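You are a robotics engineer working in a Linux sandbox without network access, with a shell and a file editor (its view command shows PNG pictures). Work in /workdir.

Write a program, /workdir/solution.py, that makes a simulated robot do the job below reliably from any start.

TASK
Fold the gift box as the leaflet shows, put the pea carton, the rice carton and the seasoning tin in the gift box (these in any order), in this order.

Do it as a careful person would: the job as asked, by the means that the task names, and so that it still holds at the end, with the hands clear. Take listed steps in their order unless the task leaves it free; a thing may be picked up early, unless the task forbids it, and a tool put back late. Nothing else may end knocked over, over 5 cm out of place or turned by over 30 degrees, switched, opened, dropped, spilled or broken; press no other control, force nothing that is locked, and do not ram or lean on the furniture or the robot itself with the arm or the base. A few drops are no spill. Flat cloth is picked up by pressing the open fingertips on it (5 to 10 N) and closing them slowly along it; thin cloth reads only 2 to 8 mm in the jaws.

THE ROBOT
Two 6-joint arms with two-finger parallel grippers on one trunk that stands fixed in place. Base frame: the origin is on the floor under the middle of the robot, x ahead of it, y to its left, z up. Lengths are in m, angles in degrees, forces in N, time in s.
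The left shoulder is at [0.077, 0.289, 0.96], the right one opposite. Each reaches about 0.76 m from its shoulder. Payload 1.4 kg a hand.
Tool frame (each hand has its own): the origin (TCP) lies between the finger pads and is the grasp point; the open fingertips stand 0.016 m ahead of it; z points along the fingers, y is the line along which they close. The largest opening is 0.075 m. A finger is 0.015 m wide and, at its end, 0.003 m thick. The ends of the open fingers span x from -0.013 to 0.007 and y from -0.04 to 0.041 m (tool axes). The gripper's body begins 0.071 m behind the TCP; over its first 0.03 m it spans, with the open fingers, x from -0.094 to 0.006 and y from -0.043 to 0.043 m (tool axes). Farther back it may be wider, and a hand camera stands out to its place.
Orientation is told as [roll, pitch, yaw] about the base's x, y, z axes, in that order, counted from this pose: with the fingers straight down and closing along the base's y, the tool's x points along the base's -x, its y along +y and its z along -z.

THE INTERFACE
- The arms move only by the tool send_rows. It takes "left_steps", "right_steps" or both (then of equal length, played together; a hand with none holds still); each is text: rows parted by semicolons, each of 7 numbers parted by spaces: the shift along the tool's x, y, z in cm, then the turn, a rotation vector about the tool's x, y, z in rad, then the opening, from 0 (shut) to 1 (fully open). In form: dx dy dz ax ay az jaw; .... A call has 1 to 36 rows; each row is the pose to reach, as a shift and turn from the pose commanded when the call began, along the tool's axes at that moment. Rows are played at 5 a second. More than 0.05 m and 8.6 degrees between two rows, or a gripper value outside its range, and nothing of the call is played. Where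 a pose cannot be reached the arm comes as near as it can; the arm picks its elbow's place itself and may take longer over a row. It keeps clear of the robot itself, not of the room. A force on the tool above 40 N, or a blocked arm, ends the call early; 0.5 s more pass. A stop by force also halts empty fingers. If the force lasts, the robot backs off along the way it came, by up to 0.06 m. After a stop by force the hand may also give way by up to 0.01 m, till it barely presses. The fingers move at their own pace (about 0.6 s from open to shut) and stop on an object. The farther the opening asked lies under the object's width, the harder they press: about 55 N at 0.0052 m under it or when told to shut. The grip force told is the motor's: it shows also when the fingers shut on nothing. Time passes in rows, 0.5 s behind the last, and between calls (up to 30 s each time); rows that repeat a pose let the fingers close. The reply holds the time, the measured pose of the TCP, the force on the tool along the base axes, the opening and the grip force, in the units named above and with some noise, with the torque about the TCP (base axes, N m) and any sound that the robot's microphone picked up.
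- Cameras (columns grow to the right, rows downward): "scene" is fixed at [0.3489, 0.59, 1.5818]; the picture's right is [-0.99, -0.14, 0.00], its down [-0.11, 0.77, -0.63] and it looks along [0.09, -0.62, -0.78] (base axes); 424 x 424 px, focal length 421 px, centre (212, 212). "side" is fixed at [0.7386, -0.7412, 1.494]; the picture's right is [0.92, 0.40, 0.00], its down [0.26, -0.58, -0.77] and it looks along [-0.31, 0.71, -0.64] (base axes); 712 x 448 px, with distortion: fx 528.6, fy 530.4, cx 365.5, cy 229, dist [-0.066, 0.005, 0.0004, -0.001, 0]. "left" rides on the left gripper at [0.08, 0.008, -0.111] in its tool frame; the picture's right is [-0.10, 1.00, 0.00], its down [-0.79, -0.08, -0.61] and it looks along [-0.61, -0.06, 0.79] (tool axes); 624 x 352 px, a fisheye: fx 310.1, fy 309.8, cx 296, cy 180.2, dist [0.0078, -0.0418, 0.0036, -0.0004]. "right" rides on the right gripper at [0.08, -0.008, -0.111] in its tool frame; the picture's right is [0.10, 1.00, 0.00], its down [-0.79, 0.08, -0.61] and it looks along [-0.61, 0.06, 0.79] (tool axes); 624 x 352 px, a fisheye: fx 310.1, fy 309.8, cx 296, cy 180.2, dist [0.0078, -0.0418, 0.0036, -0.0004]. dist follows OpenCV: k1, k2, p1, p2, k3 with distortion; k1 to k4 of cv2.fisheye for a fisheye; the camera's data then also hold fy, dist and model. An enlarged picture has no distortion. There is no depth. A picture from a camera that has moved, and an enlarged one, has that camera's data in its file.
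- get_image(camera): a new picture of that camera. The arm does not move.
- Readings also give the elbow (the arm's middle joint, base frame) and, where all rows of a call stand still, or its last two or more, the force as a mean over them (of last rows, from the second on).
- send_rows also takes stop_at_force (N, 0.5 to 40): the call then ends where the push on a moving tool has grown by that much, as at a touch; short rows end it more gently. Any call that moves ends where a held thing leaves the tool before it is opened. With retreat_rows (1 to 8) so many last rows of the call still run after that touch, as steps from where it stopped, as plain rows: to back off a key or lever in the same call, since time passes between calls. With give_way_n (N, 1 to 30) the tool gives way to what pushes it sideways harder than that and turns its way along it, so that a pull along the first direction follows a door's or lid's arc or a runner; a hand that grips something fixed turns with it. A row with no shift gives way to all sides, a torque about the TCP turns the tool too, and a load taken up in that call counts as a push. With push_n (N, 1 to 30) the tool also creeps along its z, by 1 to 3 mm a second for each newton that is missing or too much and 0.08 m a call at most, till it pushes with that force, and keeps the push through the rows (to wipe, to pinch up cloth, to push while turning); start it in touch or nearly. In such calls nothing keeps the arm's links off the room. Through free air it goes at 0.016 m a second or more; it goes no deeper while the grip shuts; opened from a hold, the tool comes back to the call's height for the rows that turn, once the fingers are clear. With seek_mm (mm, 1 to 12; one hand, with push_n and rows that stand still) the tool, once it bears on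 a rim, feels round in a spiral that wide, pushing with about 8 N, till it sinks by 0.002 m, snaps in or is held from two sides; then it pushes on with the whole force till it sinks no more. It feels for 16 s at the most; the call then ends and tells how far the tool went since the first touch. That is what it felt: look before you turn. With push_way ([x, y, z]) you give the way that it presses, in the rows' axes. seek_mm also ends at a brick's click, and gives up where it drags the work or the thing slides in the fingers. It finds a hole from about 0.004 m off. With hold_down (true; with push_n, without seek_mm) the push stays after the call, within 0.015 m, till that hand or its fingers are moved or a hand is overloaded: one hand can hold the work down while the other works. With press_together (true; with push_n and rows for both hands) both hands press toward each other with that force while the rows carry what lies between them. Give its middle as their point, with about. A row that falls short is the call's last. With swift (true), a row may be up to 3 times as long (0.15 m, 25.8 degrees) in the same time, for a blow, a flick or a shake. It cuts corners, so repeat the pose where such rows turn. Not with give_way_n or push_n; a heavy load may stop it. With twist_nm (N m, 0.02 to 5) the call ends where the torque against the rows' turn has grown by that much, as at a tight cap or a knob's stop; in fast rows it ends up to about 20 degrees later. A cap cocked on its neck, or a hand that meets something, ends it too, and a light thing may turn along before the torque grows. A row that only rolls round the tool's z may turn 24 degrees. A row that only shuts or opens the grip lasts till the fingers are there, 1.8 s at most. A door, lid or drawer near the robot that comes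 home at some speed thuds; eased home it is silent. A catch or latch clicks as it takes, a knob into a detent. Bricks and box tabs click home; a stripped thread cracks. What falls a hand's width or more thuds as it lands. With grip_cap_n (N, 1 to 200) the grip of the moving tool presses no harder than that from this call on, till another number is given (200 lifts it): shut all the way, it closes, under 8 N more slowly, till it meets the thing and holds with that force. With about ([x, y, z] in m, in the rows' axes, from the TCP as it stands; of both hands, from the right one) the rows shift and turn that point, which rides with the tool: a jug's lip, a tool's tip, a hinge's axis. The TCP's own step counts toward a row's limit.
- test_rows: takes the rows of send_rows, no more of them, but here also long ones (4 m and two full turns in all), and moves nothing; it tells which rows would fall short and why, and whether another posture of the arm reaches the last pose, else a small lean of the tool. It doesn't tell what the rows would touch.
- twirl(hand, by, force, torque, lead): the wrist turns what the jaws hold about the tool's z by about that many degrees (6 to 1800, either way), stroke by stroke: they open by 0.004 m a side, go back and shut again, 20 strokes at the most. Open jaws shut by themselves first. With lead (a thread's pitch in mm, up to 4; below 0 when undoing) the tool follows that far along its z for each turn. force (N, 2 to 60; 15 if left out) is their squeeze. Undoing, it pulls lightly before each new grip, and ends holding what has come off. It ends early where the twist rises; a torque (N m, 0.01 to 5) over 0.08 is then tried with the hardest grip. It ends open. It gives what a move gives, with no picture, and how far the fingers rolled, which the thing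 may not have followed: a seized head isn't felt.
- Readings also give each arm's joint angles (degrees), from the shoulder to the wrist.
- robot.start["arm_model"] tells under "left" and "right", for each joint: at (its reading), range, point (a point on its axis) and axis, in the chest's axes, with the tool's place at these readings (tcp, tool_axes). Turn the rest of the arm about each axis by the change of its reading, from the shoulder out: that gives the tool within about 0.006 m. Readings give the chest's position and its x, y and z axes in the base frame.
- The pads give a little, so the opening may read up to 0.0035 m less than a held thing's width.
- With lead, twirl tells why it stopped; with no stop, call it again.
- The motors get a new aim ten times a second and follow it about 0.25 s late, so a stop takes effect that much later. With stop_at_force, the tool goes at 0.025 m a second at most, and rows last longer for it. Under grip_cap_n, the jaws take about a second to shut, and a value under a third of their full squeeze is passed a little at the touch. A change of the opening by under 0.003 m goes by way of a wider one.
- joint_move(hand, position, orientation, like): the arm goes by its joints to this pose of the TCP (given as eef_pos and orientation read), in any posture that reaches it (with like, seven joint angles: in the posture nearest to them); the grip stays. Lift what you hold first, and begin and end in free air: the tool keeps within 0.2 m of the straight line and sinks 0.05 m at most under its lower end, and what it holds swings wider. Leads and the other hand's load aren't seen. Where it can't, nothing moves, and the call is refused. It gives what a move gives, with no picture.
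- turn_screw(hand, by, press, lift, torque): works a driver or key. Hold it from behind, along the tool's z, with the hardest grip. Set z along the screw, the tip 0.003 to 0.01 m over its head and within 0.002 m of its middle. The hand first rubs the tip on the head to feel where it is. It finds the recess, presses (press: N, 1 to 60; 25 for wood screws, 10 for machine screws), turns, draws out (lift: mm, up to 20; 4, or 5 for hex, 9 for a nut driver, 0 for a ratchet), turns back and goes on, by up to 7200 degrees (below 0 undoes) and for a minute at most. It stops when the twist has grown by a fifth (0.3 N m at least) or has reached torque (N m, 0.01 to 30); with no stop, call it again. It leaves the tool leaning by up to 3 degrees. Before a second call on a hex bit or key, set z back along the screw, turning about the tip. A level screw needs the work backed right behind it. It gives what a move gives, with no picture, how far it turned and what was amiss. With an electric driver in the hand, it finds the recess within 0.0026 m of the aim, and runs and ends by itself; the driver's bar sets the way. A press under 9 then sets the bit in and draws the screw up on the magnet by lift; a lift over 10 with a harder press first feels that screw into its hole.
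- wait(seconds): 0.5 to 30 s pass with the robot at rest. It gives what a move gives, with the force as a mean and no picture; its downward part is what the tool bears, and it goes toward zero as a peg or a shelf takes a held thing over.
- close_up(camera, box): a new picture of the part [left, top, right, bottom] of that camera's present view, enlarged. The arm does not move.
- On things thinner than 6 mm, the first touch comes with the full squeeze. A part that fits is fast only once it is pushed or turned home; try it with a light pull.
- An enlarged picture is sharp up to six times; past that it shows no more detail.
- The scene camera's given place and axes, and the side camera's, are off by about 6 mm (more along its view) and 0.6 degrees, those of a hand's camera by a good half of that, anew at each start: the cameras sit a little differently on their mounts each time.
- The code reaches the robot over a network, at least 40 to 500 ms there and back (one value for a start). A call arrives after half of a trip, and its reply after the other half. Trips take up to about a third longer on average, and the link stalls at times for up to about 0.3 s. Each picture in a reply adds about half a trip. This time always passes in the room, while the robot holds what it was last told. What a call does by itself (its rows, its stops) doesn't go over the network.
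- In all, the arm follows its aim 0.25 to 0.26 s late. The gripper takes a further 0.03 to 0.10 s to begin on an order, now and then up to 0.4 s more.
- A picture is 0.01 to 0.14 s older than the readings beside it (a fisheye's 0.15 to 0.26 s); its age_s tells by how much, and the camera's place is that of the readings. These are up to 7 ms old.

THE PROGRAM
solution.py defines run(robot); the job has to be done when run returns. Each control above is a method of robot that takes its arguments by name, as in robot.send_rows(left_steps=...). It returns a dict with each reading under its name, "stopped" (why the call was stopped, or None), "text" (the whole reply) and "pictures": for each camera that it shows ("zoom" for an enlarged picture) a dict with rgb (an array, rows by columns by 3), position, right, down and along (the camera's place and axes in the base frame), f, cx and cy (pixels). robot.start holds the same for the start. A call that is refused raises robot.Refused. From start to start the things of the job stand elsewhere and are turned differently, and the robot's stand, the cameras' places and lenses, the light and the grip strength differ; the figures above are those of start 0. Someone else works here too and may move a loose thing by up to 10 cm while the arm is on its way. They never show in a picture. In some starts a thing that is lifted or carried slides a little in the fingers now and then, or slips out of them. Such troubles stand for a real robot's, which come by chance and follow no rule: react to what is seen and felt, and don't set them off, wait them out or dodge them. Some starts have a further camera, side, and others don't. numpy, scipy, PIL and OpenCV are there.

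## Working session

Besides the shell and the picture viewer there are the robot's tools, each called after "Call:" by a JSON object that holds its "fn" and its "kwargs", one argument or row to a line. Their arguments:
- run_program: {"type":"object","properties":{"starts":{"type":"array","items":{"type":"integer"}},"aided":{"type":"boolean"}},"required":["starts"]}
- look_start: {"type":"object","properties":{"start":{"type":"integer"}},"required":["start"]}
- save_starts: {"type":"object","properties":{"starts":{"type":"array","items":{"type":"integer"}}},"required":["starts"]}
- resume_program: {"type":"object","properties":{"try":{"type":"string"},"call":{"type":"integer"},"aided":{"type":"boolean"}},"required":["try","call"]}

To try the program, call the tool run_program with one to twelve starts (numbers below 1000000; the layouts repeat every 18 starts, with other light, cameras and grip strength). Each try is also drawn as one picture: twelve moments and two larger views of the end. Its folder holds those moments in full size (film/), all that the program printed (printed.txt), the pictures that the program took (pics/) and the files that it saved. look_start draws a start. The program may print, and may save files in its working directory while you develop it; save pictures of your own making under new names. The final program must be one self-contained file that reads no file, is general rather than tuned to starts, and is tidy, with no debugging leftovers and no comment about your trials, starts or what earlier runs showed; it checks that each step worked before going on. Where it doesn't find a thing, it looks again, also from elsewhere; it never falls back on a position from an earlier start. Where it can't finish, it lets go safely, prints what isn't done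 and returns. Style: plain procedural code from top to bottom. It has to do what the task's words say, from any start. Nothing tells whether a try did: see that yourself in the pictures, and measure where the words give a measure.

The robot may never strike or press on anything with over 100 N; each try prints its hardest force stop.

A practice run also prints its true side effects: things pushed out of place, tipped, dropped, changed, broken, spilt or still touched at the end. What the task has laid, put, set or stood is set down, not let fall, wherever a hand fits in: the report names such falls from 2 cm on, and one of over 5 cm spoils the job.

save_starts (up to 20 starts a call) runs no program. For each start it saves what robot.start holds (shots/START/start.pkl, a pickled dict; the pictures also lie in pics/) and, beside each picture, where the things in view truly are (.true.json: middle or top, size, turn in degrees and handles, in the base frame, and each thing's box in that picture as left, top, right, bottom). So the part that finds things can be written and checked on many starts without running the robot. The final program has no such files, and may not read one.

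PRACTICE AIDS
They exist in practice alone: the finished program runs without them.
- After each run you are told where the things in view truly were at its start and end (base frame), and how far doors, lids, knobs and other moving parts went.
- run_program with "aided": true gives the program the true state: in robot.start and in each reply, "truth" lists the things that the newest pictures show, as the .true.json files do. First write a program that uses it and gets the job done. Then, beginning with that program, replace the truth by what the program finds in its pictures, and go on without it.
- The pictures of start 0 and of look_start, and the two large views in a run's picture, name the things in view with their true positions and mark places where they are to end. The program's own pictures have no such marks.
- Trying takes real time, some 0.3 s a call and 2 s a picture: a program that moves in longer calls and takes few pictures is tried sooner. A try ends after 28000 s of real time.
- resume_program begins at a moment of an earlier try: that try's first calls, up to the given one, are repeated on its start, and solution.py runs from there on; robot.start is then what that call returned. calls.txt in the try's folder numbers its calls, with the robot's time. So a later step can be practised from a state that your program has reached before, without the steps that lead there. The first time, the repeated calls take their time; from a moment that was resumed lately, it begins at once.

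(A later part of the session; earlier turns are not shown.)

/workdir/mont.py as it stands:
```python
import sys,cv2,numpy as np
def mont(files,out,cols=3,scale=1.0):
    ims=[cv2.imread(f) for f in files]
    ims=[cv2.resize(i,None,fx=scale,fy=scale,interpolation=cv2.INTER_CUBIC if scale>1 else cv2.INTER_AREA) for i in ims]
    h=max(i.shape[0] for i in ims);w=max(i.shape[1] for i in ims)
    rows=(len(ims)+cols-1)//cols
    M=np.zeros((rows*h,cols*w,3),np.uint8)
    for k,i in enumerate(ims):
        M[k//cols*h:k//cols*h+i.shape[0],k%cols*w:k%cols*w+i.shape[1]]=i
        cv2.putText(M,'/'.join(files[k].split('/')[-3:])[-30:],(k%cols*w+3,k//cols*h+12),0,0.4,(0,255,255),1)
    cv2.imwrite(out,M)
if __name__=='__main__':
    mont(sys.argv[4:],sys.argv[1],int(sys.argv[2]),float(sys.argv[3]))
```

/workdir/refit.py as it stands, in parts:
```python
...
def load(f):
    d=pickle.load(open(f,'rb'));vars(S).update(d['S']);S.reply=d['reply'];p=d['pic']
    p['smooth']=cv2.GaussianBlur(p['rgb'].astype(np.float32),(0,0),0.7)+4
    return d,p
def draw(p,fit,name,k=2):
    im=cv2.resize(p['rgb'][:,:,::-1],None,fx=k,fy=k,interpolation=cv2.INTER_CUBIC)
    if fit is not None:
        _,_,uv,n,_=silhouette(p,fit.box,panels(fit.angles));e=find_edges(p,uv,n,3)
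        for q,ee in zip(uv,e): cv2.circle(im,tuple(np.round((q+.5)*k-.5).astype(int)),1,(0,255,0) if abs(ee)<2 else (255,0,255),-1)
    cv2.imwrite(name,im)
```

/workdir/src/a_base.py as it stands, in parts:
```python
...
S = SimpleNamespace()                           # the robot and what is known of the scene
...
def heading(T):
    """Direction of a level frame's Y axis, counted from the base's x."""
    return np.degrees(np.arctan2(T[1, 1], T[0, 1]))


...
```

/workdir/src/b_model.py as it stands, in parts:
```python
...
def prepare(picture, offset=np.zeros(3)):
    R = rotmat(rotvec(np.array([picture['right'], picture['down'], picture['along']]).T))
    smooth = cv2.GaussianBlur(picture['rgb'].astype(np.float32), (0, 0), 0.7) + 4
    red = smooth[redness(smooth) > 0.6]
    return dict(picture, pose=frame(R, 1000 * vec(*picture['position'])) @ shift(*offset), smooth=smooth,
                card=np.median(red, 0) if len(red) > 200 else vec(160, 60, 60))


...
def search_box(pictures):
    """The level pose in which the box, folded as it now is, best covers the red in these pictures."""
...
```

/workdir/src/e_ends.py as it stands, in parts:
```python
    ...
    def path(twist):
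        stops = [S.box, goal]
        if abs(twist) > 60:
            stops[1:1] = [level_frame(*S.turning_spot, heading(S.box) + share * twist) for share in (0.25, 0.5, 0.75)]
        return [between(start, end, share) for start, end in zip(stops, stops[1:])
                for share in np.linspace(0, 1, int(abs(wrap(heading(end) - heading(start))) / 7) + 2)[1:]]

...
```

```bash
cd /workdir && cat src/f_goods.py
```

```text
# ---------------------------------------------------------------- the goods and how they look

PEAS, RICE, TIN = GOODS = ('pea carton', 'rice carton', 'seasoning tin')
TALL = 44
WIDTH = {PEAS: 44, RICE: 44, TIN: 50}
TINTS = {PEAS: (-0.45, -0.1), RICE: (0, -0.48), TIN: (-0.15, 0.27), 'card': (0.56, 0.23), 'wood': (0, 0)}


def corners(name):
    """The corners of a thing, from its middle; a carton's length lies along X."""
    ring = [(25 * cos(a), 25 * sin(a)) for a in range(0, 360, 15)] if name == TIN else rectangle(-47.5, 47.5, -22, 22)
    return np.array([(x, y, side * TALL / 2) for x, y in ring for side in SIDES])


def tint(rgb):
    return np.log(rgb[..., [0, 2]] / rgb[..., 1:2])


def wood_tint(picture):
    """The table's colour in this camera: the warmer half of what shows where the table is."""
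    x, y = np.meshgrid(np.arange(310, 520, 10), np.arange(-300, 500, 10))
    rgb = colours(picture, pixels(picture, apply(inv(picture['pose']), np.dstack([x, y, 0 * x + S.table]))))
    tints = tint(rgb[redness(rgb) < 0.3])
    warmth = tints[:, 0] - tints[:, 1]
    return np.median(tints[warmth >= np.median(warmth)], 0)


def shadow(picture, points):
    """The pixels that a convex body with these corners covers."""
    uv = np.clip(pixels(picture, apply(inv(picture['pose']), points)), -2000, 2000)
    hull = cv2.convexHull(np.round(16 * uv).astype(np.int32))
    return cv2.fillConvexPoly(np.zeros(picture['rgb'].shape[:2], np.uint8), hull, 1, shift=4).view(bool)


def grow(mask, reach):
    return cv2.dilate(mask.astype(np.uint8), np.ones((2 * reach + 1,) * 2, np.uint8)).view(bool)


def sort_pixels(hand):
    """A new picture, placed where the hand truly is, with a mask for each colour and one for what is hidden."""
    picture = photograph(hand)
    picture['pose'] = actual(hand) @ inv(measured(hand)) @ picture['pose']
    own = [[(6, 36 * s, 19), (6, 43 * s, 19), (6, 66 * s, -56), (6, 50 * s, -85), (-70, 35 * s, -62)] for s in SIDES]
    own.append([(8, y, z) for y in (-52, 0, 52) for z in (-62, -95)])
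    hidden = grow(np.any([shadow(picture, apply(actual(hand), part)) for part in own], 0)
                  | (picture['smooth'].max(-1) < 16), 5)
    tints = tint(picture['smooth']) - S.wood[hand]
    nearest = np.argmin([np.linalg.norm(tints - colour, axis=-1) for colour in TINTS.values()], 0)
    return dict(picture, hidden=hidden, **{name: (nearest == k) & ~hidden for k, name in enumerate(TINTS)})


def blobs(mask):
    """The larger patches of a mask, each filled out to its convex hull; the largest first."""
    clean = cv2.morphologyEx(mask.astype(np.uint8), cv2.MORPH_OPEN, np.ones((3, 3), np.uint8))
    count, labels, stats, _ = cv2.connectedComponentsWithStats(grow(clean, 2).astype(np.uint8))
    return [cv2.fillConvexPoly(np.zeros_like(clean), cv2.convexHull(cv2.findNonZero(clean * (labels == k))), 1).view(bool)
            for k in 1 + np.argsort(-stats[1:, cv2.CC_STAT_AREA])[:6] if stats[k, cv2.CC_STAT_AREA] > 250]


def fit_good(picture, name, blob, unknown):
    """The pose in which a thing's outline best matches a patch of its colour, and how well (1 at best)."""
    level = S.table + 7 + TALL / 2
    x, y = np.meshgrid(np.arange(150, 800, 6), np.arange(-550, 450, 6))
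    uv = pixels(picture, apply(inv(picture['pose']), np.dstack([x, y, 0 * x + level])))
    miss = np.linalg.norm(uv - np.mean(np.nonzero(blob), 1)[::-1], axis=-1)
    if miss.min() > 8:
        return None, 0
    gain, points = np.where(blob, 1, np.where(unknown, 0, -1)).astype(np.int8), corners(name)
    place = lambda v: frame(spin('z', v[3]), v[:3])
    score = lambda v: gain[shadow(picture, apply(place(v), points))].sum() / blob.sum() - 0.01 * ((v[2] - level) / 8) ** 2
    toward = vec(x.flat[miss.argmin()], y.flat[miss.argmin()], level) - picture['pose'][:3, 3]
    v = max([np.r_[picture['pose'][:3, 3] + toward, yaw] for yaw in range(0, 180, 15)], key=score)
    best, ways = score(v), np.vstack([np.eye(4)[[0, 1, 3]], np.r_[toward / np.linalg.norm(toward), 0]])
    for step in (12, 6, 3, 1.5, 0.7):
        for _ in range(6):
            better = max([v + step * side * way for way in ways for side in SIDES], key=score)
            if score(better) <= best:
                break
            v, best = better, score(better)
    covered = shadow(picture, apply(place(v), points))
    overlap = (covered & blob).sum()
    return place(v), min(overlap / ((covered & ~unknown) | blob).sum(), 1.5 * overlap / covered.sum())


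def find_goods(names):
    """Look for these things with the right hand's camera. Tells which of them it made out."""
    picture = sort_pixels('right')
    patches = {name: blobs(picture[name]) for name in (PEAS, RICE)}
    cartons = np.any([picture['hidden']] + [found[0] for found in patches.values() if found], 0)
    patches[TIN] = blobs(picture[TIN] & ~grow(cartons, 2))
    seen = []
    for name in names:
        unknown = cartons | picture['card']
        place, match = max([fit_good(picture, name, blob, unknown) for blob in patches[name]],
                           key=lambda fit: fit[1], default=(None, 0))
        dbg_good(picture, name, place, match)
        if match > 0.78:
            S.goods[name] = place
            seen.append(name)
    return seen


def survey_goods(names):
    """Look from one place after another till these things are found. Tells which were."""
    spread('right')
    missing = set(names)
    for x, y, height, yaw in ((310, -170, 240, 0), (410, -170, 200, 0), (330, -330, 220, 0), (330, 0, 190, 20),
                              (420, -300, 200, 70), (340, 60, 170, 100)):
        if missing:
            travel('right', frame(spin('z', yaw) @ DOWN, (x, y, S.table + height)))
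            calibrate_mount('right')
            missing -= set(find_goods(missing))
    return set(names) - missing


# ---------------------------------------------------------------- packing

SLOTS = {PEAS: -58, RICE: 58, TIN: 0}           # along the box; the cartons lie across it
PADS = TIP - vec(3, 0, 6)                       # the point of the tool that comes to a thing's middle


def clear_pose(x, y, direction):
    """The pose of the box, from this y on leftward, that keeps it off the goods and their board."""
    reach = np.abs(np.vstack([apply(T, np.c_[outline, 0 * outline[:, 0]]) for T, outline in panels(S.angles)])).max(0)
    for y in range(y, 300, 5):
        T = level_frame(x, y, direction)
        spots = [apply(inv(T), good[:3, 3]) for good in S.goods.values()]
        if all(np.linalg.norm(np.maximum(np.abs(spot) - (HALF_WIDTH, reach[1], 99), 0)) > 100 for spot in spots):
            break
    return T


def slot(name):
    return S.box @ shift(0, SLOTS[name], CARD + TALL / 2)


def around(middle, closing, lean, pitch, at=PADS):
    """The command that has the right hand's jaws round a thing with this middle."""
    return command('right', middle @ frame(axes(closing, lean, pitch), UP * 0.4 * abs(lean)) @ shift(*-at))


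def plan_transfer(name):
    """The most upright way to take a thing and set it down level: closing directions for both, lean and pitch."""
    def easiest(middle, closings, lean, pitch):
        poses = [around(middle, closing, lean, pitch) for closing in closings]
        return max(zip([room('right', T, T @ shift(z=-75), shift(z=90) @ T) for T in poses], closings))

    if name == TIN:
        takes, sets, leans = range(0, 360, 45), (0, 30, 150, 180, 210, 330), [0]
    else:
        takes, sets, leans = (90, 270), (90, 270), (0, 8, -8, 16, -16, 24, -24)
    pitches = {pitch: easiest(slot(name), sets, 0, pitch) for pitch in (0, -10, 10, -20, -30, -40)}
    for lean, pitch in sorted([(lean, pitch) for lean in leans for pitch in pitches if pitches[pitch][0] > 6],
                              key=lambda tilt: 2 * abs(tilt[0]) + abs(tilt[1])):
        space, closing = easiest(S.goods[name], takes, lean, pitch)
        if space > 6:
            return closing, pitches[pitch][1], lean, pitch
    raise Trouble('the %s is out of reach' % name)


def take_good(name):
    """Grip a thing and lift it. Tells how to turn the hand over the box, and where the thing sits in it."""
    hand = 'right'
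    spread(hand)
    for _ in range(4):
        expected = S.goods[name]
        closing, set_closing, lean, pitch = plan_transfer(name)
        dbg('plan %s %s' % (name, (closing, set_closing, lean, pitch)))
        travel(hand, around(expected, closing, lean, pitch) @ shift(z=-85))
        if not find_goods([name]):
            if not survey_goods([name]):
                break
            continue
        change = inv(expected) @ S.goods[name]
        twist = 0 if name == TIN else wrap(heading(change) - 90, 180)
        middle = S.goods[name] = expected @ frame(spin('z', twist), change[:3, 3])
        if np.linalg.norm(change[:2, 3]) > 25 or abs(twist) > 15:
            continue
        T = around(middle, closing, lean, pitch)
        arrive(hand, T @ shift(z=-45))
        move(hand, S.aim[hand] @ shift(z=45), step=12)
        at = apply(inv(actual(hand)), middle[:3, 3]) * (1, 0, 1)
        dbg('astride %s' % at, hand)
        if abs(at[2] - PADS[2]) < 16 and abs(grip(hand, 45) - WIDTH[name]) < 6:
            dbg('gripped', hand)
            move(hand, shift(z=90) @ S.aim[hand])
            return set_closing, pitch, at
        spread(hand)
        move(hand, measured(hand) @ shift(z=-85))
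    raise Trouble('the %s could not be gripped' % name)


def check_hold(name):
    if abs(opening('right') - WIDTH[name]) > 8:
        raise Trouble('the %s slipped out of the fingers' % name)


def pack(name):
    hand = 'right'
    closing, pitch, at = take_good(name)
    over = lambda height: shift(z=height) @ around(slot(name), closing, 0, pitch, at)
    for _ in range(3):
        check_hold(name)
        expected = S.box
        travel(hand, over(100))
        check_hold(name)
        picture = photograph(hand)
        held = actual(hand) @ shift(*at) @ frame(axes(closing, 0, pitch).T)
        picture['smooth'][grow(shadow(picture, apply(measured(hand) @ inv(actual(hand)) @ held, corners(name))), 12)] = np.nan
        if not (look(hand, picture=picture) or find_box(hand)) or apart(expected, S.box) > 30:
            continue
        arrive(hand, over(70))
        lag = S.aim[hand] @ inv(over(70))
        move(hand, lag @ over(20))
        move(hand, lag @ over(-7), step=7, rest=1)
        height = actual(hand)[2, 3] - (slot(name) @ frame(axes(closing, 0, pitch)) @ shift(*-at))[2, 3]
        dbg('down %.1f' % height, hand)
        check_hold(name)
        if height < 25:
            relax(hand)
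            spread(hand, opening(hand) + 10)
            rise(hand, 100)
            return
        move(hand, over(100))
    raise Trouble('the %s does not go into the box' % name)


def inside(name):
    return (np.abs(apply(inv(S.box) @ S.goods[name], corners(name))[:, :2]) < (HALF_WIDTH + 5, EAR_HINGE)).all()


def check_packed(names):
    """Which of these things are seen lying in the box."""
    spread('right')
    seen = set()
    for spot, closing in ((vec(10, 0, 150), 270), (vec(0, -50, 130), 270), (vec(0, 50, 130), 270)):
        if seen != set(names):
            closing = max((90, 270), key=lambda c: room('right', pose('right', spot, axes(c, 0, -20))))
            sight('right', spot, axes(closing, 0, -20))
            seen |= set(find_goods(set(names) - seen))
    return {name for name in seen if inside(name)}
```

```bash
cd /workdir && cut -c1-330 runs/043_start14/log.txt | head -70; ls runs/043_start14; grep -n "" runs/043_start14/calls.txt | sed -n '1,3p;120,126p'
```

```text
 210 lifted | l tip [ -0.2 252.3  14.4] lean -41.3 F [ 1.  0. -0.] o0.0 g39 | r tip [ 61.1 -88.3  37. ] lean 1.6 F [ 0.  0. -0.] o2.0 g53 | box [343, 233, 759] h88 t6 e--=-22 e-+=82 e++=80 E-=2 i-=2 t-=2 w+=90
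 211 under | l tip [ -0.3 204.   10.9] lean -41.5 F [1. 2. 1.] o0.0 g39 | r tip [ 61.1 -88.4  37.1] lean 1.6 F [ 2.  1. -0.] o2.0 g52 | box [343, 233, 759] h88 t6 e--=-22 e-+=82 e++=80 E-=2 i-=2 t-=2 w+=90
 213 lowered | l tip [ -0.4 204.   10.6] lean -41.5 F [-1.  2. -1.] o0.0 g39 | r tip [ 61.3 -89.3  27.6] lean 1.3 F [3. 2. 7.] o2.0 g52 | box [347, 229, 742] h88 t0 e--=-22 e-+=82 e++=80 E+=9 i+=5 t+=5 w+=90
 218 upright | l tip [ -2.1 102.3  45.6] lean -13.7 F [-0.  4.  1.] o0.0 g39 | box [347, 228, 741] h88 t0 e--?-22 e-+=90 e++=90 E+=90 t+=12 w-=84 w+=89
 219 up | l tip [ -2.8 113.9  71.6] lean -11.8 F [-2.  2. -1.] o0.0 g39 | box [345, 227, 742] h89 t0 e--?-22 e-+=90 e++=90 E+=90 t+=14 w-=84 w+=89
 224 swept | l tip [ -0.4 109.2  27.5] lean 0.0 F [ 0. -2.  4.] o40.6 g0 | box [345, 227, 741] h89 t0 e--?-22 e-+=89 e++=90 E+=88 i+=51 t+=97 w-=86 w+=90
 226 squeezed | l tip [  0.  111.6  27. ] lean 0.3 F [-1. -0.  3.] o8.4 g52 | box [346, 228, 742] h88 t0 e--?-22 e-+=90 e++=90 E+=90 i+=111 t+=69 w-=86 w+=90
   !! ['heard: click, click']
 228 pushed | l tip [ -1.2 110.8  13.7] lean 0.5 F [ 1.  0. 14.] o9.6 g10 | box [346, 228, 741] h88 t0 e--?-22 e-+=90 e++=90 E+=90 i+=99 t+=81 w-=86 w+=90
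 230 eased | l tip [ -1.4 110.9  11.8] lean 0.5 F [ 0.  0. 13.] o9.3 g10 | box [346, 228, 741] h88 t0 e--?-22 e-+=90 e++=90 E+=90 i+=99 t+=81 w-=86 w+=90
 233 open | l tip [ -0.7 110.8  13.2] lean 0.6 F [0. 1. 1.] o30.2 g0 | box [346, 228, 742] h88 t0 e--?-22 e-+=90 e++=90 E+=90 i+=98 t+=81 w-=86 w+=90
 234 risen | l tip [ -4.  109.8  89.3] lean 0.5 F [0. 0. 0.] o30.2 g0 | box [346, 228, 742] h88 t0 e--?-22 e-+=90 e++=90 E+=90 i+=98 t+=81 w-=86 w+=90
 242 top | l tip [ -3.5 110.   58.9] lean -0.7 F [ 2.  0. 22.] o70.2 g0 | box [346, 228, 741] h88 t0 e--?-22 e-+=90 e++=90 E+=90 i+=92 t+=87 w-=86 w+=90
 245 done | l tip [ -5.8 110.5 114.6] lean -1.3 F [ 0.  0. -2.] o70.2 g0 | box [346, 228, 742] h88 t0 e--=-22 e-+=90 e++=90 E+=89 i+=92 t+=87 w-?86 w+=90
 250 carry s -1 twist 181 room 25
 252 fit1 114/6 d[-10.1  -4.6   5.7  -0.9   1.    1.3] sd[2.  2.3 2.3] w+ 86~2(86) w- 90~1(90)
 258 take | l tip [-68.9  -0.1  27.2] lean 0.0 F [-0. -0.  1.] o2.0 g52 | box [344, 228, 742] h-92 t0 e--=90 e+-=90 e++=-22 E-=90 i-=92 t-=87 w-=90 w+=86
 269 carried | l tip [-66.8 -10.6  29.5] lean 2.9 F [-2.  0.  7.] o2.3 g52 | box [346, 224, 742] h86 t0 e--=90 e+-=90 e++=-22 E-=90 i-=92 t-=87 w-=92 w+=86
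 277 fit2 126/0 d[ 12.2 -22.1   4.1   0.5  -0.8  -3.4] sd[1.6 2.5 3.1] w+ 86~1(86) w- 92~1(92)
 283 take | r tip [-67.9 -54.3  28. ] lean -0.1 F [0. 1. 2.] o2.0 g52 | box [357, 224, 744] h87 t2 e--=90 e+-=90 e++?-22 E-=90 i-=92 t-=87 w-=91 w+=86
 286 held | r tip [-67.6 -56.1  26.5] lean -0.2 F [0. 1. 7.] o2.0 g52 | box [357, 224, 745] h87 t3 e--=90 e+-=90 e++?-22 E-=90 i-=92 t-=87 w-=91 w+=86
 288 fit3 131/0 d[ 5.5 14.6  1.1  0.9 -0.3  1.7] sd[1.3 2.1 1.9] w+ 89~1(86) w- 92~3(91) e++ -21~1(-22) e-+ 0~6(-1)
 294 ear | l tip [ 68.4 151.   28.9] lean 0.1 F [ 1.  1. -0.] o2.0 g52 | box [361, 221, 742] h85 t1 e--=90 e+-=90 e++=5 E-=90 i-=92 t-=87 w-=88 w+?86
 300 ear over | l tip [49.2 69.7 30.8] lean 1.4 F [-1. -2.  1.] o2.3 g52 | r tip [-70.8 -68.2  26.5] lean -1.2 F [0. 0. 6.] o2.0 g52 | box [360, 225, 742] h88 t0 e--=90 e+-=90 e++=154 E-=89 i-=92 t-=87 w-=88 w+=86
 308 fit4 135/4 d[ 3.5  0.4 -0.3  0.7  0.2  1.6] sd[1.1 1.6 1.5] w+ 90~1(86) w- 92~3(88) e++ 80~6(81) e-+ 0~6(-1)
 315 ear | l tip [-64.8 151.7  31.5] lean -0.5 F [-1. -1. -0.] o2.3 g52 | box [362, 223, 742] h86 t0 e--=90 e-+=4 e+-=90 e++=81 E-=90 i-=92 t-=87 w-=89 w+?86
 321 ear over | l tip [-55.3  69.   28.1] lean 0.2 F [ 1. -3. -0.] o2.3 g52 | r tip [-77.  -66.2  26.5] lean -0.5 F [-0.  1.  6.] o2.0 g52 | box [362, 223, 742] h85 t1 e--=90 e-+=156 e+-=90 e++=81 E-=89 i-=92 t-=87 w-=89 w+?86
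 328 fit5 133/30 d[ 6.   1.5 -2.5 -1.   1.3 -1.8] sd[1.2 1.9 1.6] w+ 94~1(86) w- 92~3(89) e++ 80~6(81) e-+ 80~6(82)
 328 fit6 none
 328 TROUBLE fold_ears: it found no way there; nothing moved | l tip [  54.4 -101.5  110.4] lean 0.2 F [-1.  2.  0.] o74.8 g0 | r tip [-162.7  -76.6   26.5] lean -0.2 F [-1.  0.  7.] o2.0 g52 | box [361, 222, 742] h85 t0 e--=90 e-+=82 e+-=90 e++=81 E-=89 i-=92 t-=87 w-=89 w+?86
 345 carry s 1 twist -76 room 20
 346 fit7 10/83 d[ 6.3  2.1  0.8 -0.  -0.5  0.4] sd[7.  6.4 4.6] w+ 90~5(86) w- 93~5(89)
 346 fit8 108/77 d[-10.6  -9.6   0.6   0.1  -0.6  -2.4] sd[2.8 4.2 4.3] w+ 89~4(86) w- 93~5(89)
 349 fit9 30/59 d[-8.1  1.   1.7  0.   0.4 -2.4] sd[ 4.4 12.   4.4] w+ 89~4(86) w- 89~4(89)
 349 fit10 28/63 d[-8.4  1.5  1.6 -0.   0.1 -2.2] sd[ 4.7 19.9  4.4] w+ 88~4(86) w- 90~4(89)
 351 fit11 52/59 d[-7.3  0.3  1.6 -0.   0.5 -2.2] sd[5.1 7.3 4.6] w+ 88~3(86) w- 89~3(89)
 351 fit12 50/62 d[-7.9  1.4  1.5 -0.1  0.2 -2.2] sd[ 5.6 19.9  4.6] w+ 88~4(86) w- 90~4(89)
 353 fit13 40/59 d[-7.   0.8  1.5  0.1  0.4 -1.9] sd[ 4.8 12.   4.5] w+ 88~4(86) w- 89~4(89)
 353 fit14 40/63 d[-7.8  1.3  1.5  0.1  0.2 -2. ] sd[ 5.2 19.9  4.5] w+ 88~4(86) w- 90~4(89)
 353 TROUBLE fold_ears: the box cannot be made out | l tip [  0.8  -0.  147.1] lean 0.2 F [-1.  0.  1.] o74.8 g0 | r tip [ -29.5 -476.5  195.2] lean 1.4 F [1. 0. 0.] o30.2 g0 | box [361, 223, 741] h85 t0 e--?90 e-+=82 e+-=90 e++=81 E-=89 i-=92 t-=87 w-=89 w+=86
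 359 carry s -1 twist 0 room 34
 360 fit15 34/54 d[-9.6  1.1  1.4 -0.2  0.5 -2.7] sd[ 4.4 12.   4.4] w+ 89~4(86) w- 90~4(89)
 360 fit16 28/63 d[-7.6  1.4  1.7  0.3  0.1 -2.2] sd[ 4.7 19.9  4.4] w+ 88~4(86) w- 90~4(89)
 362 fit17 27/63 d[-7.1  0.8  1.7  0.2  0.3 -1.7] sd[ 4.3 12.   4.4] w+ 89~4(86) w- 90~4(89)
 362 fit18 140/0 d[ -7.4 -22.    3.5  -0.1   0.3  -1.9] sd[1.3 0.8 0.7] w+ 89~1(86) w- 90~1(89)
 365 fit19 114/0 d[-2.6 -5.   0.4 -0.7  0.8 -0.2] sd[3.6 4.7 4.3] w+ 89~4(86) w- 90~4(89)
 371 take | l tip [-69.4   0.2  27. ] lean 0.1 F [-1.  1.  1.] o2.0 g52 | box [364, 223, 742] h85 t0 e--=90 e-+=82 e+-=90 e++=81 E-=90 i-=92 t-=87 w-=90 w+=86
 374 carried | l tip [-68.2   0.2  27. ] lean 0.5 F [ 0. -2.  2.] o2.0 g51 | box [348, 238, 742] h87 t0 e--=90 e-+=82 e+-=90 e++=81 E-=90 i-=92 t-=87 w-=90 w+=86
 381 fit20 114/0 d[13.7 -8.9  0.7  0.1 -0.2 -2.2] sd[1.5 2.4 3.2] w+ 87~1(86) w- 91~1(90)
 387 take | r tip [-68.1 -54.2  28.3] lean 0.1 F [-0. -0.  0.] o2.0 g52 | box [357, 238, 742] h88 t1 e--=90 e-+=82 e+-=90 e++=81 E-=90 i-=92 t-=87 w-=90 w+=86
 389 held | r tip [-68.7 -55.8  26.6] lean -0.0 F [-0. -1.  8.] o2.0 g52 | box [357, 238, 743] h88 t1 e--=90 e-+=82 e+-=90 e++=81 E-=90 i-=92 t-=87 w-=90 w+=86
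 392 fit21 128/10 d[ 5.1 12.6 -2.   1.3 -1.   3. ] sd[1.3 1.8 1.5] w+ 90~1(86) w- 91~3(90) e++ 80~6(81) e-+ 80~6(82)
 392 SAVE state022
 393 fit23 125/5 d[  1.2 -13.9  -2.2   1.5  -1.1   0.7] sd[1.4 0.7 2.2] w+ 88~1(86) w- 90~3(90) E+ 84~1(0) t+ 72~6(1) i+ 106~6(1)
 400 lifted | l tip [ -0.5 252.   13.1] lean -41.5 F [-0. -0. -0.] o0.0 g40 | r tip [-80.5 -54.9  34.7] lean 0.6 F [ 1.  1. -1.] o2.0 g52 | box [352, 235, 757] h88 t6 e--=90 e-+=82 e+-=90 e++=81 E-=90 i-=92 t-=87 w-=90 w+?86
 402 under | l tip [  6.2 214.8   9.2] lean -39.3 F [1. 4. 0.] o0.0 g40 | r tip [-82.2 -62.9  31.1] lean 1.4 F [-0. -1.  1.] o2.0 g52 | box [352, 224, 750] h87 t4 e--=90 e-+=82 e+-=90 e++=81 E-=90 E+=5 i-=92 i+=3 t-=87 t+=3 w-=90 w+?86
 404 lowered | l tip [  6.8 213.5   8.8] lean -39.3 F [1. 4. 0.] o0.0 g40 | r tip [-80.6 -59.5  26.8] lean 1.5 F [-2. -5.  8.] o2.0 g52 | box [355, 228, 741] h87 t0 e--=90 e-+=82 e+-=90 e++=81 E-=90 E+=12 i-=92 i+=8 t-=87 t+=10 w-=90 w+?86
 408 upright | l tip [  0.7 117.4  46.3] lean -10.9 F [2. 8. 4.] o0.0 g40 | box [356, 227, 741] h87 t0 e--=90 e-+=90 e+-=90 e++=90 E-=90 E+=90 i-=92 t-=87 t+=12 w-=90 w+?86
 410 up | l tip [ -0.9 113.2  71.1] lean -11.9 F [-0.  2. -1.] o0.0 g40 | box [356, 227, 743] h87 t1 e--=90 e-+=90 e+-=90 e++=90 E-=90 E+=90 i-=92 t-=87 t+=16 w-=91 w+?86
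 415 swept | l tip [  0.6 107.9  32.3] lean -0.4 F [-1. -2.  3.] o40.3 g1 | box [357, 227, 741] h87 t0 e--=90 e-+=89 e+-=90 e++=89 E-=90 E+=85 i-=92 i+=65 t-=87 t+=72 w-=90 w+?86
 417 squeezed | l tip [  0.4 110.   29.3] lean -1.0 F [-1.  4.  6.] o13.3 g52 | box [356, 227, 741] h87 t0 e--=90 e-+=91 e+-=90 e++=91 E-=90 E+=90 i-=92 i+=95 t-=87 t+=74 w-=90 w+?86
 419 pushed | l tip [ -0.2 109.8  24.9] lean -0.3 F [ 0.  2. 24.] o13.9 g14 | box [356, 227, 741] h87 t0 e--=90 e-+=90 e+-=90 e++=90 E-=90 E+=90 i-=92 i+=96 t-=87 t+=74 w-=90 w+?86
 421 eased | l tip [ -1.  109.5  16.1] lean -0.5 F [ 2. -0. 19.] o15.7 g11 | box [356, 227, 741] h87 t0 e--=90 e-+=90 e+-=90 e++=90 E-=90 E+=90 i-=92 i+=96 t-=87 t+=74 w-=90 w+?86
 423 open | l tip [ -0.4 109.3  18.3] lean -0.6 F [-1. -1.  1.] o30.2 g1 | box [356, 227, 741] h87 t0 e--=90 e-+=90 e+-=90 e++=89 E-=90 E+=88 i-=92 i+=88 t-=87 t+=71 w-=90 w+?86
 425 risen | l tip [ -3.3 109.2  94. ] lean -0.6 F [-0.  1. -1.] o30.2 g0 | box [356, 227, 743] h87 t1 e--=90 e-+=88 e+-=90 e++=85 E-=90 E+=52 i-=92 i+=56 t-=87 t+=45 w-=91 w+?86
 432 top | l tip [ -2.8 108.1  53.6] lean -0.8 F [ 2. -1. 18.] o69.9 g0 | box [356, 228, 741] h87 t0 e--=90 e-+=87 e+-=90 e++=86 E-=90 E+=52 i-=92 i+=72 t-=87 t+=50 w-=90 w+?86
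 435 done | l tip [ -4.5 109.3 111.6] lean -1.2 F [ 0. -0. -1.] o70.2 g0 | box [356, 228, 742] h87 t0 e--=90 e-+=87 e+-=90 e++=85 E-=90 E+=52 i-=92 i+=56 t-=87 t+=45 w-=90 w+?86
 435 TROUBLE close_end: the tabs of an end wall have not clicked home | l tip [ -4.5 109.3 111.6] lean -1.2 F [ 0. -0. -1.] o70.2 g0 | r tip [-79.8 -59.2  27. ] lean 1.3 F [-1. -2. 10.] o2.0 g52 | box [356, 228, 742] h87 t0 e--=90 e-+=87 e+-=90 e++=85 E-=90 E+=52 i-=92 i+=56 t-=87 t+=45 w-=90 w+?86
 449 fit24 142/7 d[-1.1  6.5 -0.9 -5.1  1.7 -2.5] sd[1.6 1.  3.9] w+ 81~2(87) w- 90~1(90)
 455 take | r tip [-67.8 -52.5  28.1] lean -0.1 F [0. 1. 1.] o2.0 g52 | box [362, 229, 742] h89 t0 e--=90 e-+?87 e+-=90 e++=85 E-=90 E+=52 i-=92 i+=56 t-=87 t+=45 w-=90 w+=87
calls.txt
film
film.png
fit001.pkl
fit002.pkl
fit003.pkl
fit004.pkl
fit005.pkl
fit006.pkl
fit007.pkl
fit008.pkl
fit009.pkl
fit010.pkl
fit011.pkl
fit012.pkl
fit013.pkl
fit014.pkl
fit015.pkl
fit016.pkl
fit017.pkl
fit018.pkl
fit019.pkl
fit020.pkl
fit021.pkl
fit023.pkl
fit024.pkl
fit025.pkl
fit026.pkl
fit027.pkl
log.txt
moves.txt
pics
printed.txt
solution.py
state022.pkl
1:1 1.2 s joint_move
2:2 2.2 s joint_move
3:3 2.3 s get_image
120:120 201.1 s send_rows
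121:121 202.3 s send_rows
122:122 203.7 s joint_move
123:123 204.8 s send_rows
124:124 206.1 s joint_move
125:125 207.3 s send_rows
126:126 209.6 s send_rows
```

```bash
cd /workdir && cat refit.py t7.py; cat last.sh; python3 - <<'E'
import pickle,cv2,numpy as np,sys
sys.path.insert(0,'.')
ims=[]
for n in (4,5,23,27):
    d=pickle.load(open('runs/043_start14/fit%03d.pkl'%n,'rb'))
    ims.append(d['pic']['rgb'][:,:,::-1])
cv2.imwrite('v/m.png',np.vstack([np.hstack(ims[:2]),np.hstack(ims[2:])]))
E
```

```text
import sys,glob,pickle,warnings;warnings.simplefilter('ignore')
sys.path.insert(0,'/workdir')
import numpy as np,cv2,solution as m
from solution import *
def load(f):
    d=pickle.load(open(f,'rb'));vars(S).update(d['S']);S.reply=d['reply'];p=d['pic']
    p['smooth']=cv2.GaussianBlur(p['rgb'].astype(np.float32),(0,0),0.7)+4
    return d,p
def draw(p,fit,name,k=2):
    im=cv2.resize(p['rgb'][:,:,::-1],None,fx=k,fy=k,interpolation=cv2.INTER_CUBIC)
    if fit is not None:
        _,_,uv,n,_=silhouette(p,fit.box,panels(fit.angles));e=find_edges(p,uv,n,3)
        for q,ee in zip(uv,e): cv2.circle(im,tuple(np.round((q+.5)*k-.5).astype(int)),1,(0,255,0) if abs(ee)<2 else (255,0,255),-1)
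    cv2.imwrite(name,im)
from refit import *
for f in sorted(glob.glob('runs/026_start14/fit*.pkl'))[5:21]:
    d,p=load(f);t={k:v[0] for k,v in d['truth'].items()}
    row=[]
    for loose in(d['loose'],{('wall',1):12,('wall',-1):12}):
        A={**S.angles,**t}
        tip=apply(measured('left'),TIP)
        fit=fit_box(p,d['fit'].box,A,[12,12,5,2,2,4],loose,tip)
        row.append((int(fit.matched),int(fit.clashes),[round(float(fit.angles[k]-t[k]),1) for k in loose]))
    print(f[-7:],[round(t['wall',s]) for s in SIDES],row)
    if '019' in f: draw(p,fit,'v/b.png')
#!/bin/bash
# last.sh [width] : log of the newest run and a montage of its snapshots
cd /workdir; date; d=$(ls -d runs/* | tail -1); echo $d; cut -c1-${1:-260} $d/log.txt
ls $d/s0*.png >/dev/null 2>&1 && python3 mont.py v/m.png 4 0.5 $d/s0*.png
```

View /workdir/v/m.png

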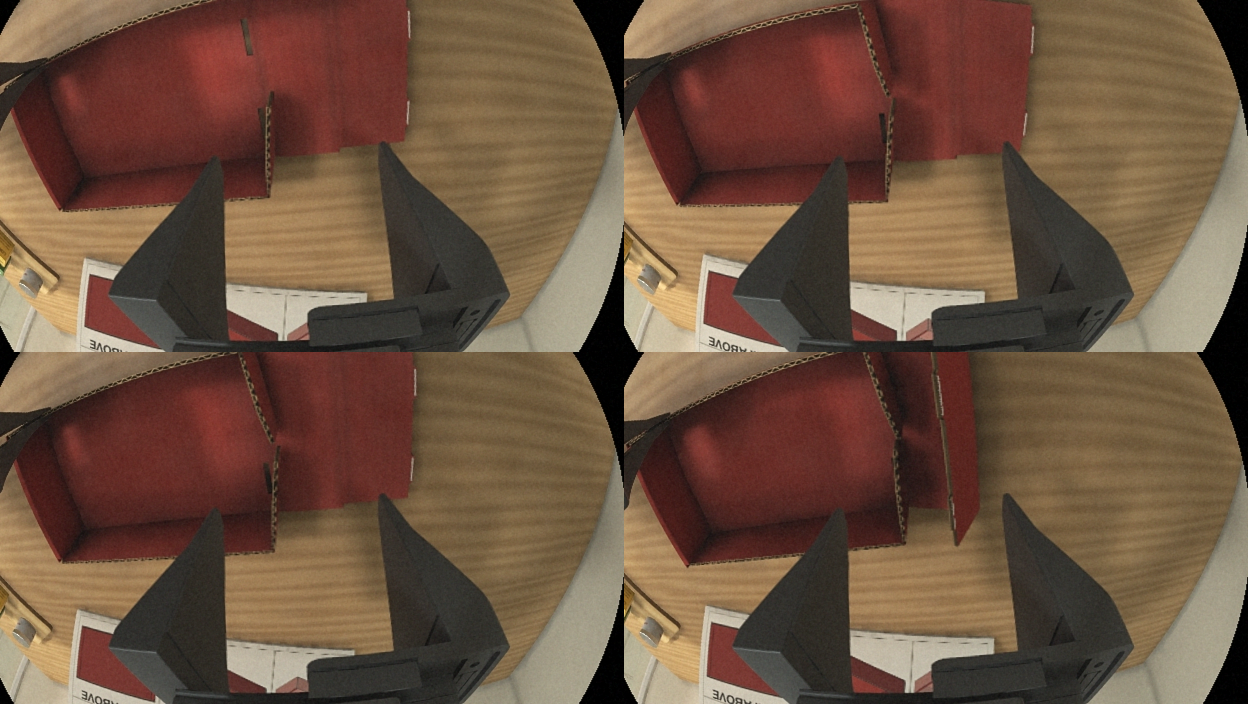

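```bash
cd /workdir && cat > t14.py <<'E'
from refit import *
for n,o in ((5,'a'),(21,'b')):
    d,p=load('runs/043_start14/fit%03d.pkl'%n)
    draw(p,d['fit'],'v/%s.png'%o)
    print(S.mount, S.tilt, S.height_error)
E
python3 t14.py; python3 mont.py v/m.png 1 1 v/a.png v/b.png
```

```text
{'left': array([-2.2, -4. ,  4.7]), 'right': array([ 0.3, -1.3,  0.5])} {'left': array([[ 1.,  0.,  0.],
       [ 0.,  1., -0.],
       [-0.,  0.,  1.]]), 'right': array([[ 1.,  0.,  0.],
       [ 0.,  1., -0.],
       [-0.,  0.,  1.]])} {'left': np.float64(1.1888318957984438), 'right': np.float64(7.352433675060524)}
{'left': array([-2.2, -4. ,  4.7]), 'right': array([ 0.3, -1.3,  0.5])} {'left': array([[ 1.,  0.,  0.],
       [ 0.,  1., -0.],
       [-0.,  0.,  1.]]), 'right': array([[ 1.,  0.,  0.],
       [ 0.,  1., -0.],
       [-0.,  0.,  1.]])} {'left': np.float64(4.24508753080022), 'right': np.float64(7.561624993555711)}
```

View /workdir/v/m.png

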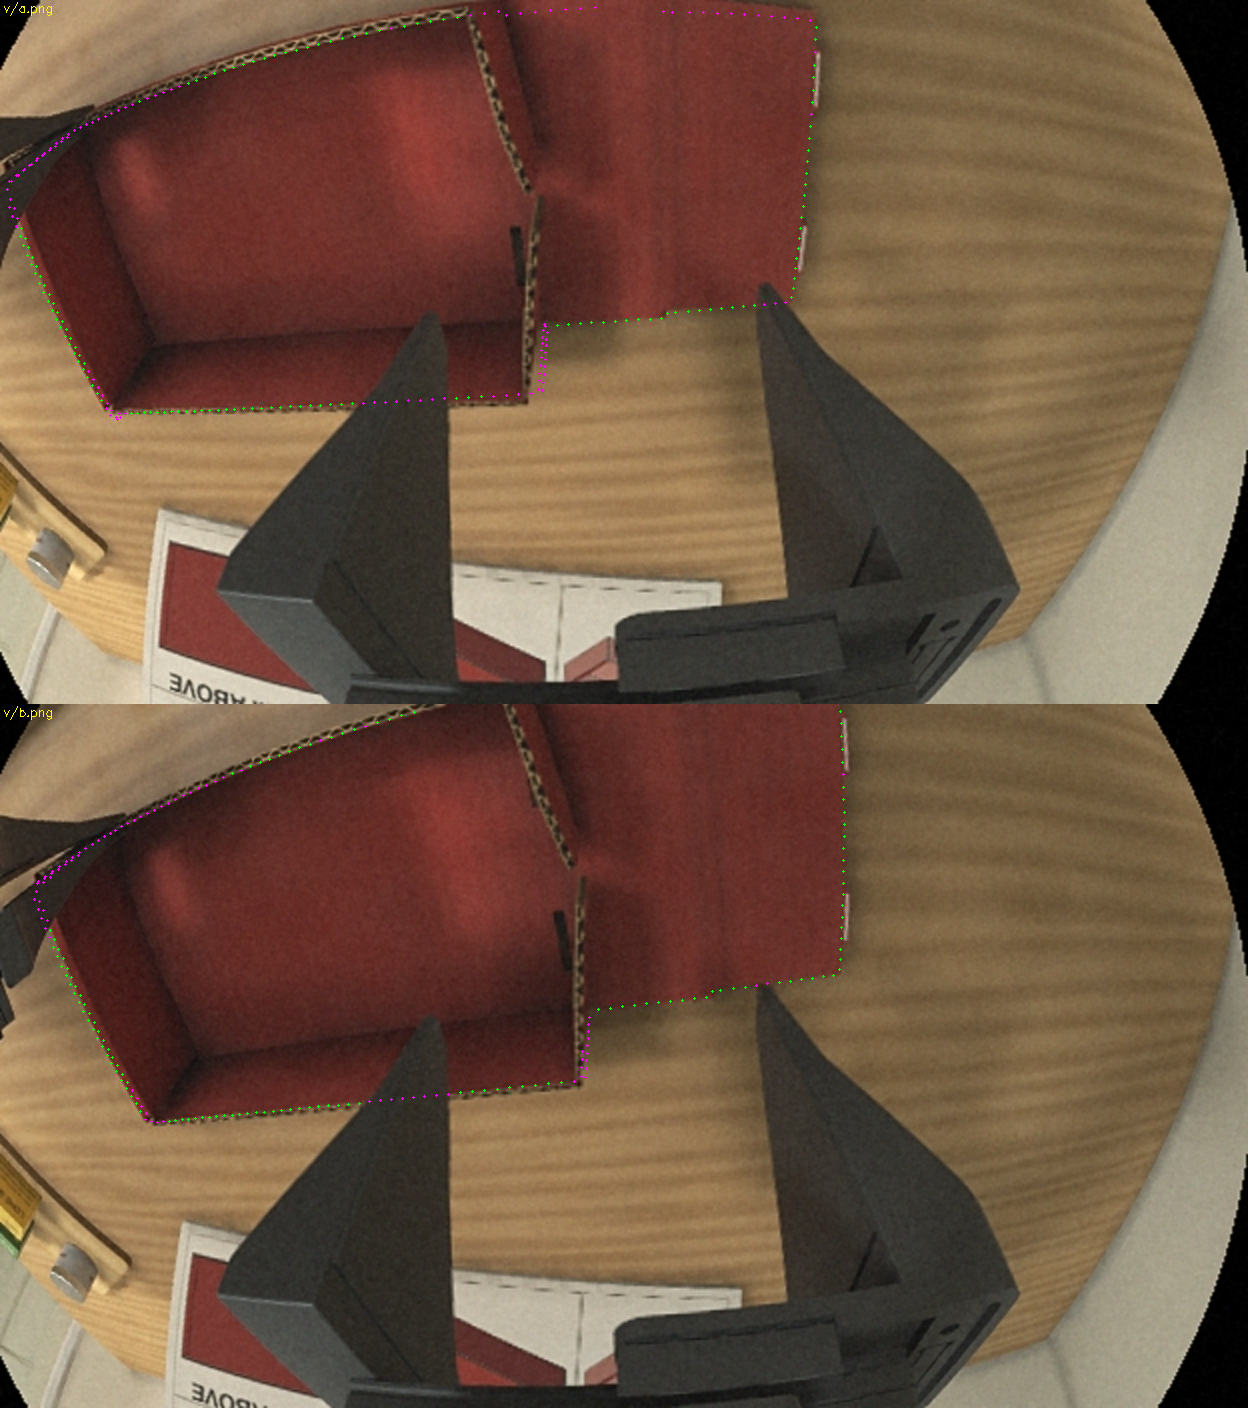

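```bash
cd /workdir && ls runs/043_start14/pics | tr '\n' ' ' | cut -c1-900; cat > t14.py <<'E'
from refit import *
import json
d,p=load('runs/043_start14/fit005.pkl'); good=S.box; print(good[:2,3],heading(good))
d,p=load('runs/043_start14/fit006.pkl'); print(S.box[:2,3],heading(S.box))
b=search_box([p]); print('hand only',b[:2,3],heading(b))
for f in sorted(glob.glob('runs/043_start14/pics/*scene.png'))[:3]:
    j=json.load(open(f[:-4]+'.json')); j['rgb']=cv2.imread(f)[:,:,::-1]; q=prepare(j)
    for pics in ([q],[p,q]):
        b=search_box(pics); print(f,len(pics),None if b is None else (b[:2,3],heading(b)))
E
python3 t14.py; python3 mont.py v/m.png 3 1 $(ls runs/043_start14/pics/*scene.png | head -3)
```

```text
183_left.json 183_left.png 201_right.json 201_right.png 211_left.json 211_left.png 224_left.json 224_left.png 237_left.json 237_left.png 238_left.json 238_left.png 239_scene.json 239_scene.png 249_left.json 249_left.png 250_left.json 250_left.png 251_scene.json 251_scene.png 253_left.json 253_left.png 254_left.json 254_left.png 255_scene.json 255_scene.png 257_left.json 257_left.png 258_left.json 258_left.png 259_scene.json 259_scene.png 261_left.json 261_left.png 262_left.json 262_left.png 263_scene.json 263_scene.png 270_left.json 270_left.png 271_left.json 271_left.png 272_scene.json 272_scene.png 274_left.json 274_left.png 275_left.json 275_left.png 276_scene.json 276_scene.png 278_left.json 278_left.png 293_right.json 293_right.png 303_left.json 303_left.png 305_left.json 305_left.png 341_right.json 341_right.png 349_left.json 349_left.png 384_right.json 384_right.png 392_left.json 
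[366.3 227.8] 87.91983255775567
[258. 342.] 164.0
hand only [384. 294.] -76.00000000000001
runs/043_start14/pics/239_scene.png 1 None
runs/043_start14/pics/239_scene.png 2 (array([258., 342.]), np.float64(164.0))
runs/043_start14/pics/251_scene.png 1 None
runs/043_start14/pics/251_scene.png 2 (array([378., 306.]), np.float64(-88.00000000000001))
runs/043_start14/pics/255_scene.png 1 (array([378., 312.]), np.float64(-92.00000000000001))
runs/043_start14/pics/255_scene.png 2 (array([378., 306.]), np.float64(-88.00000000000001))
```

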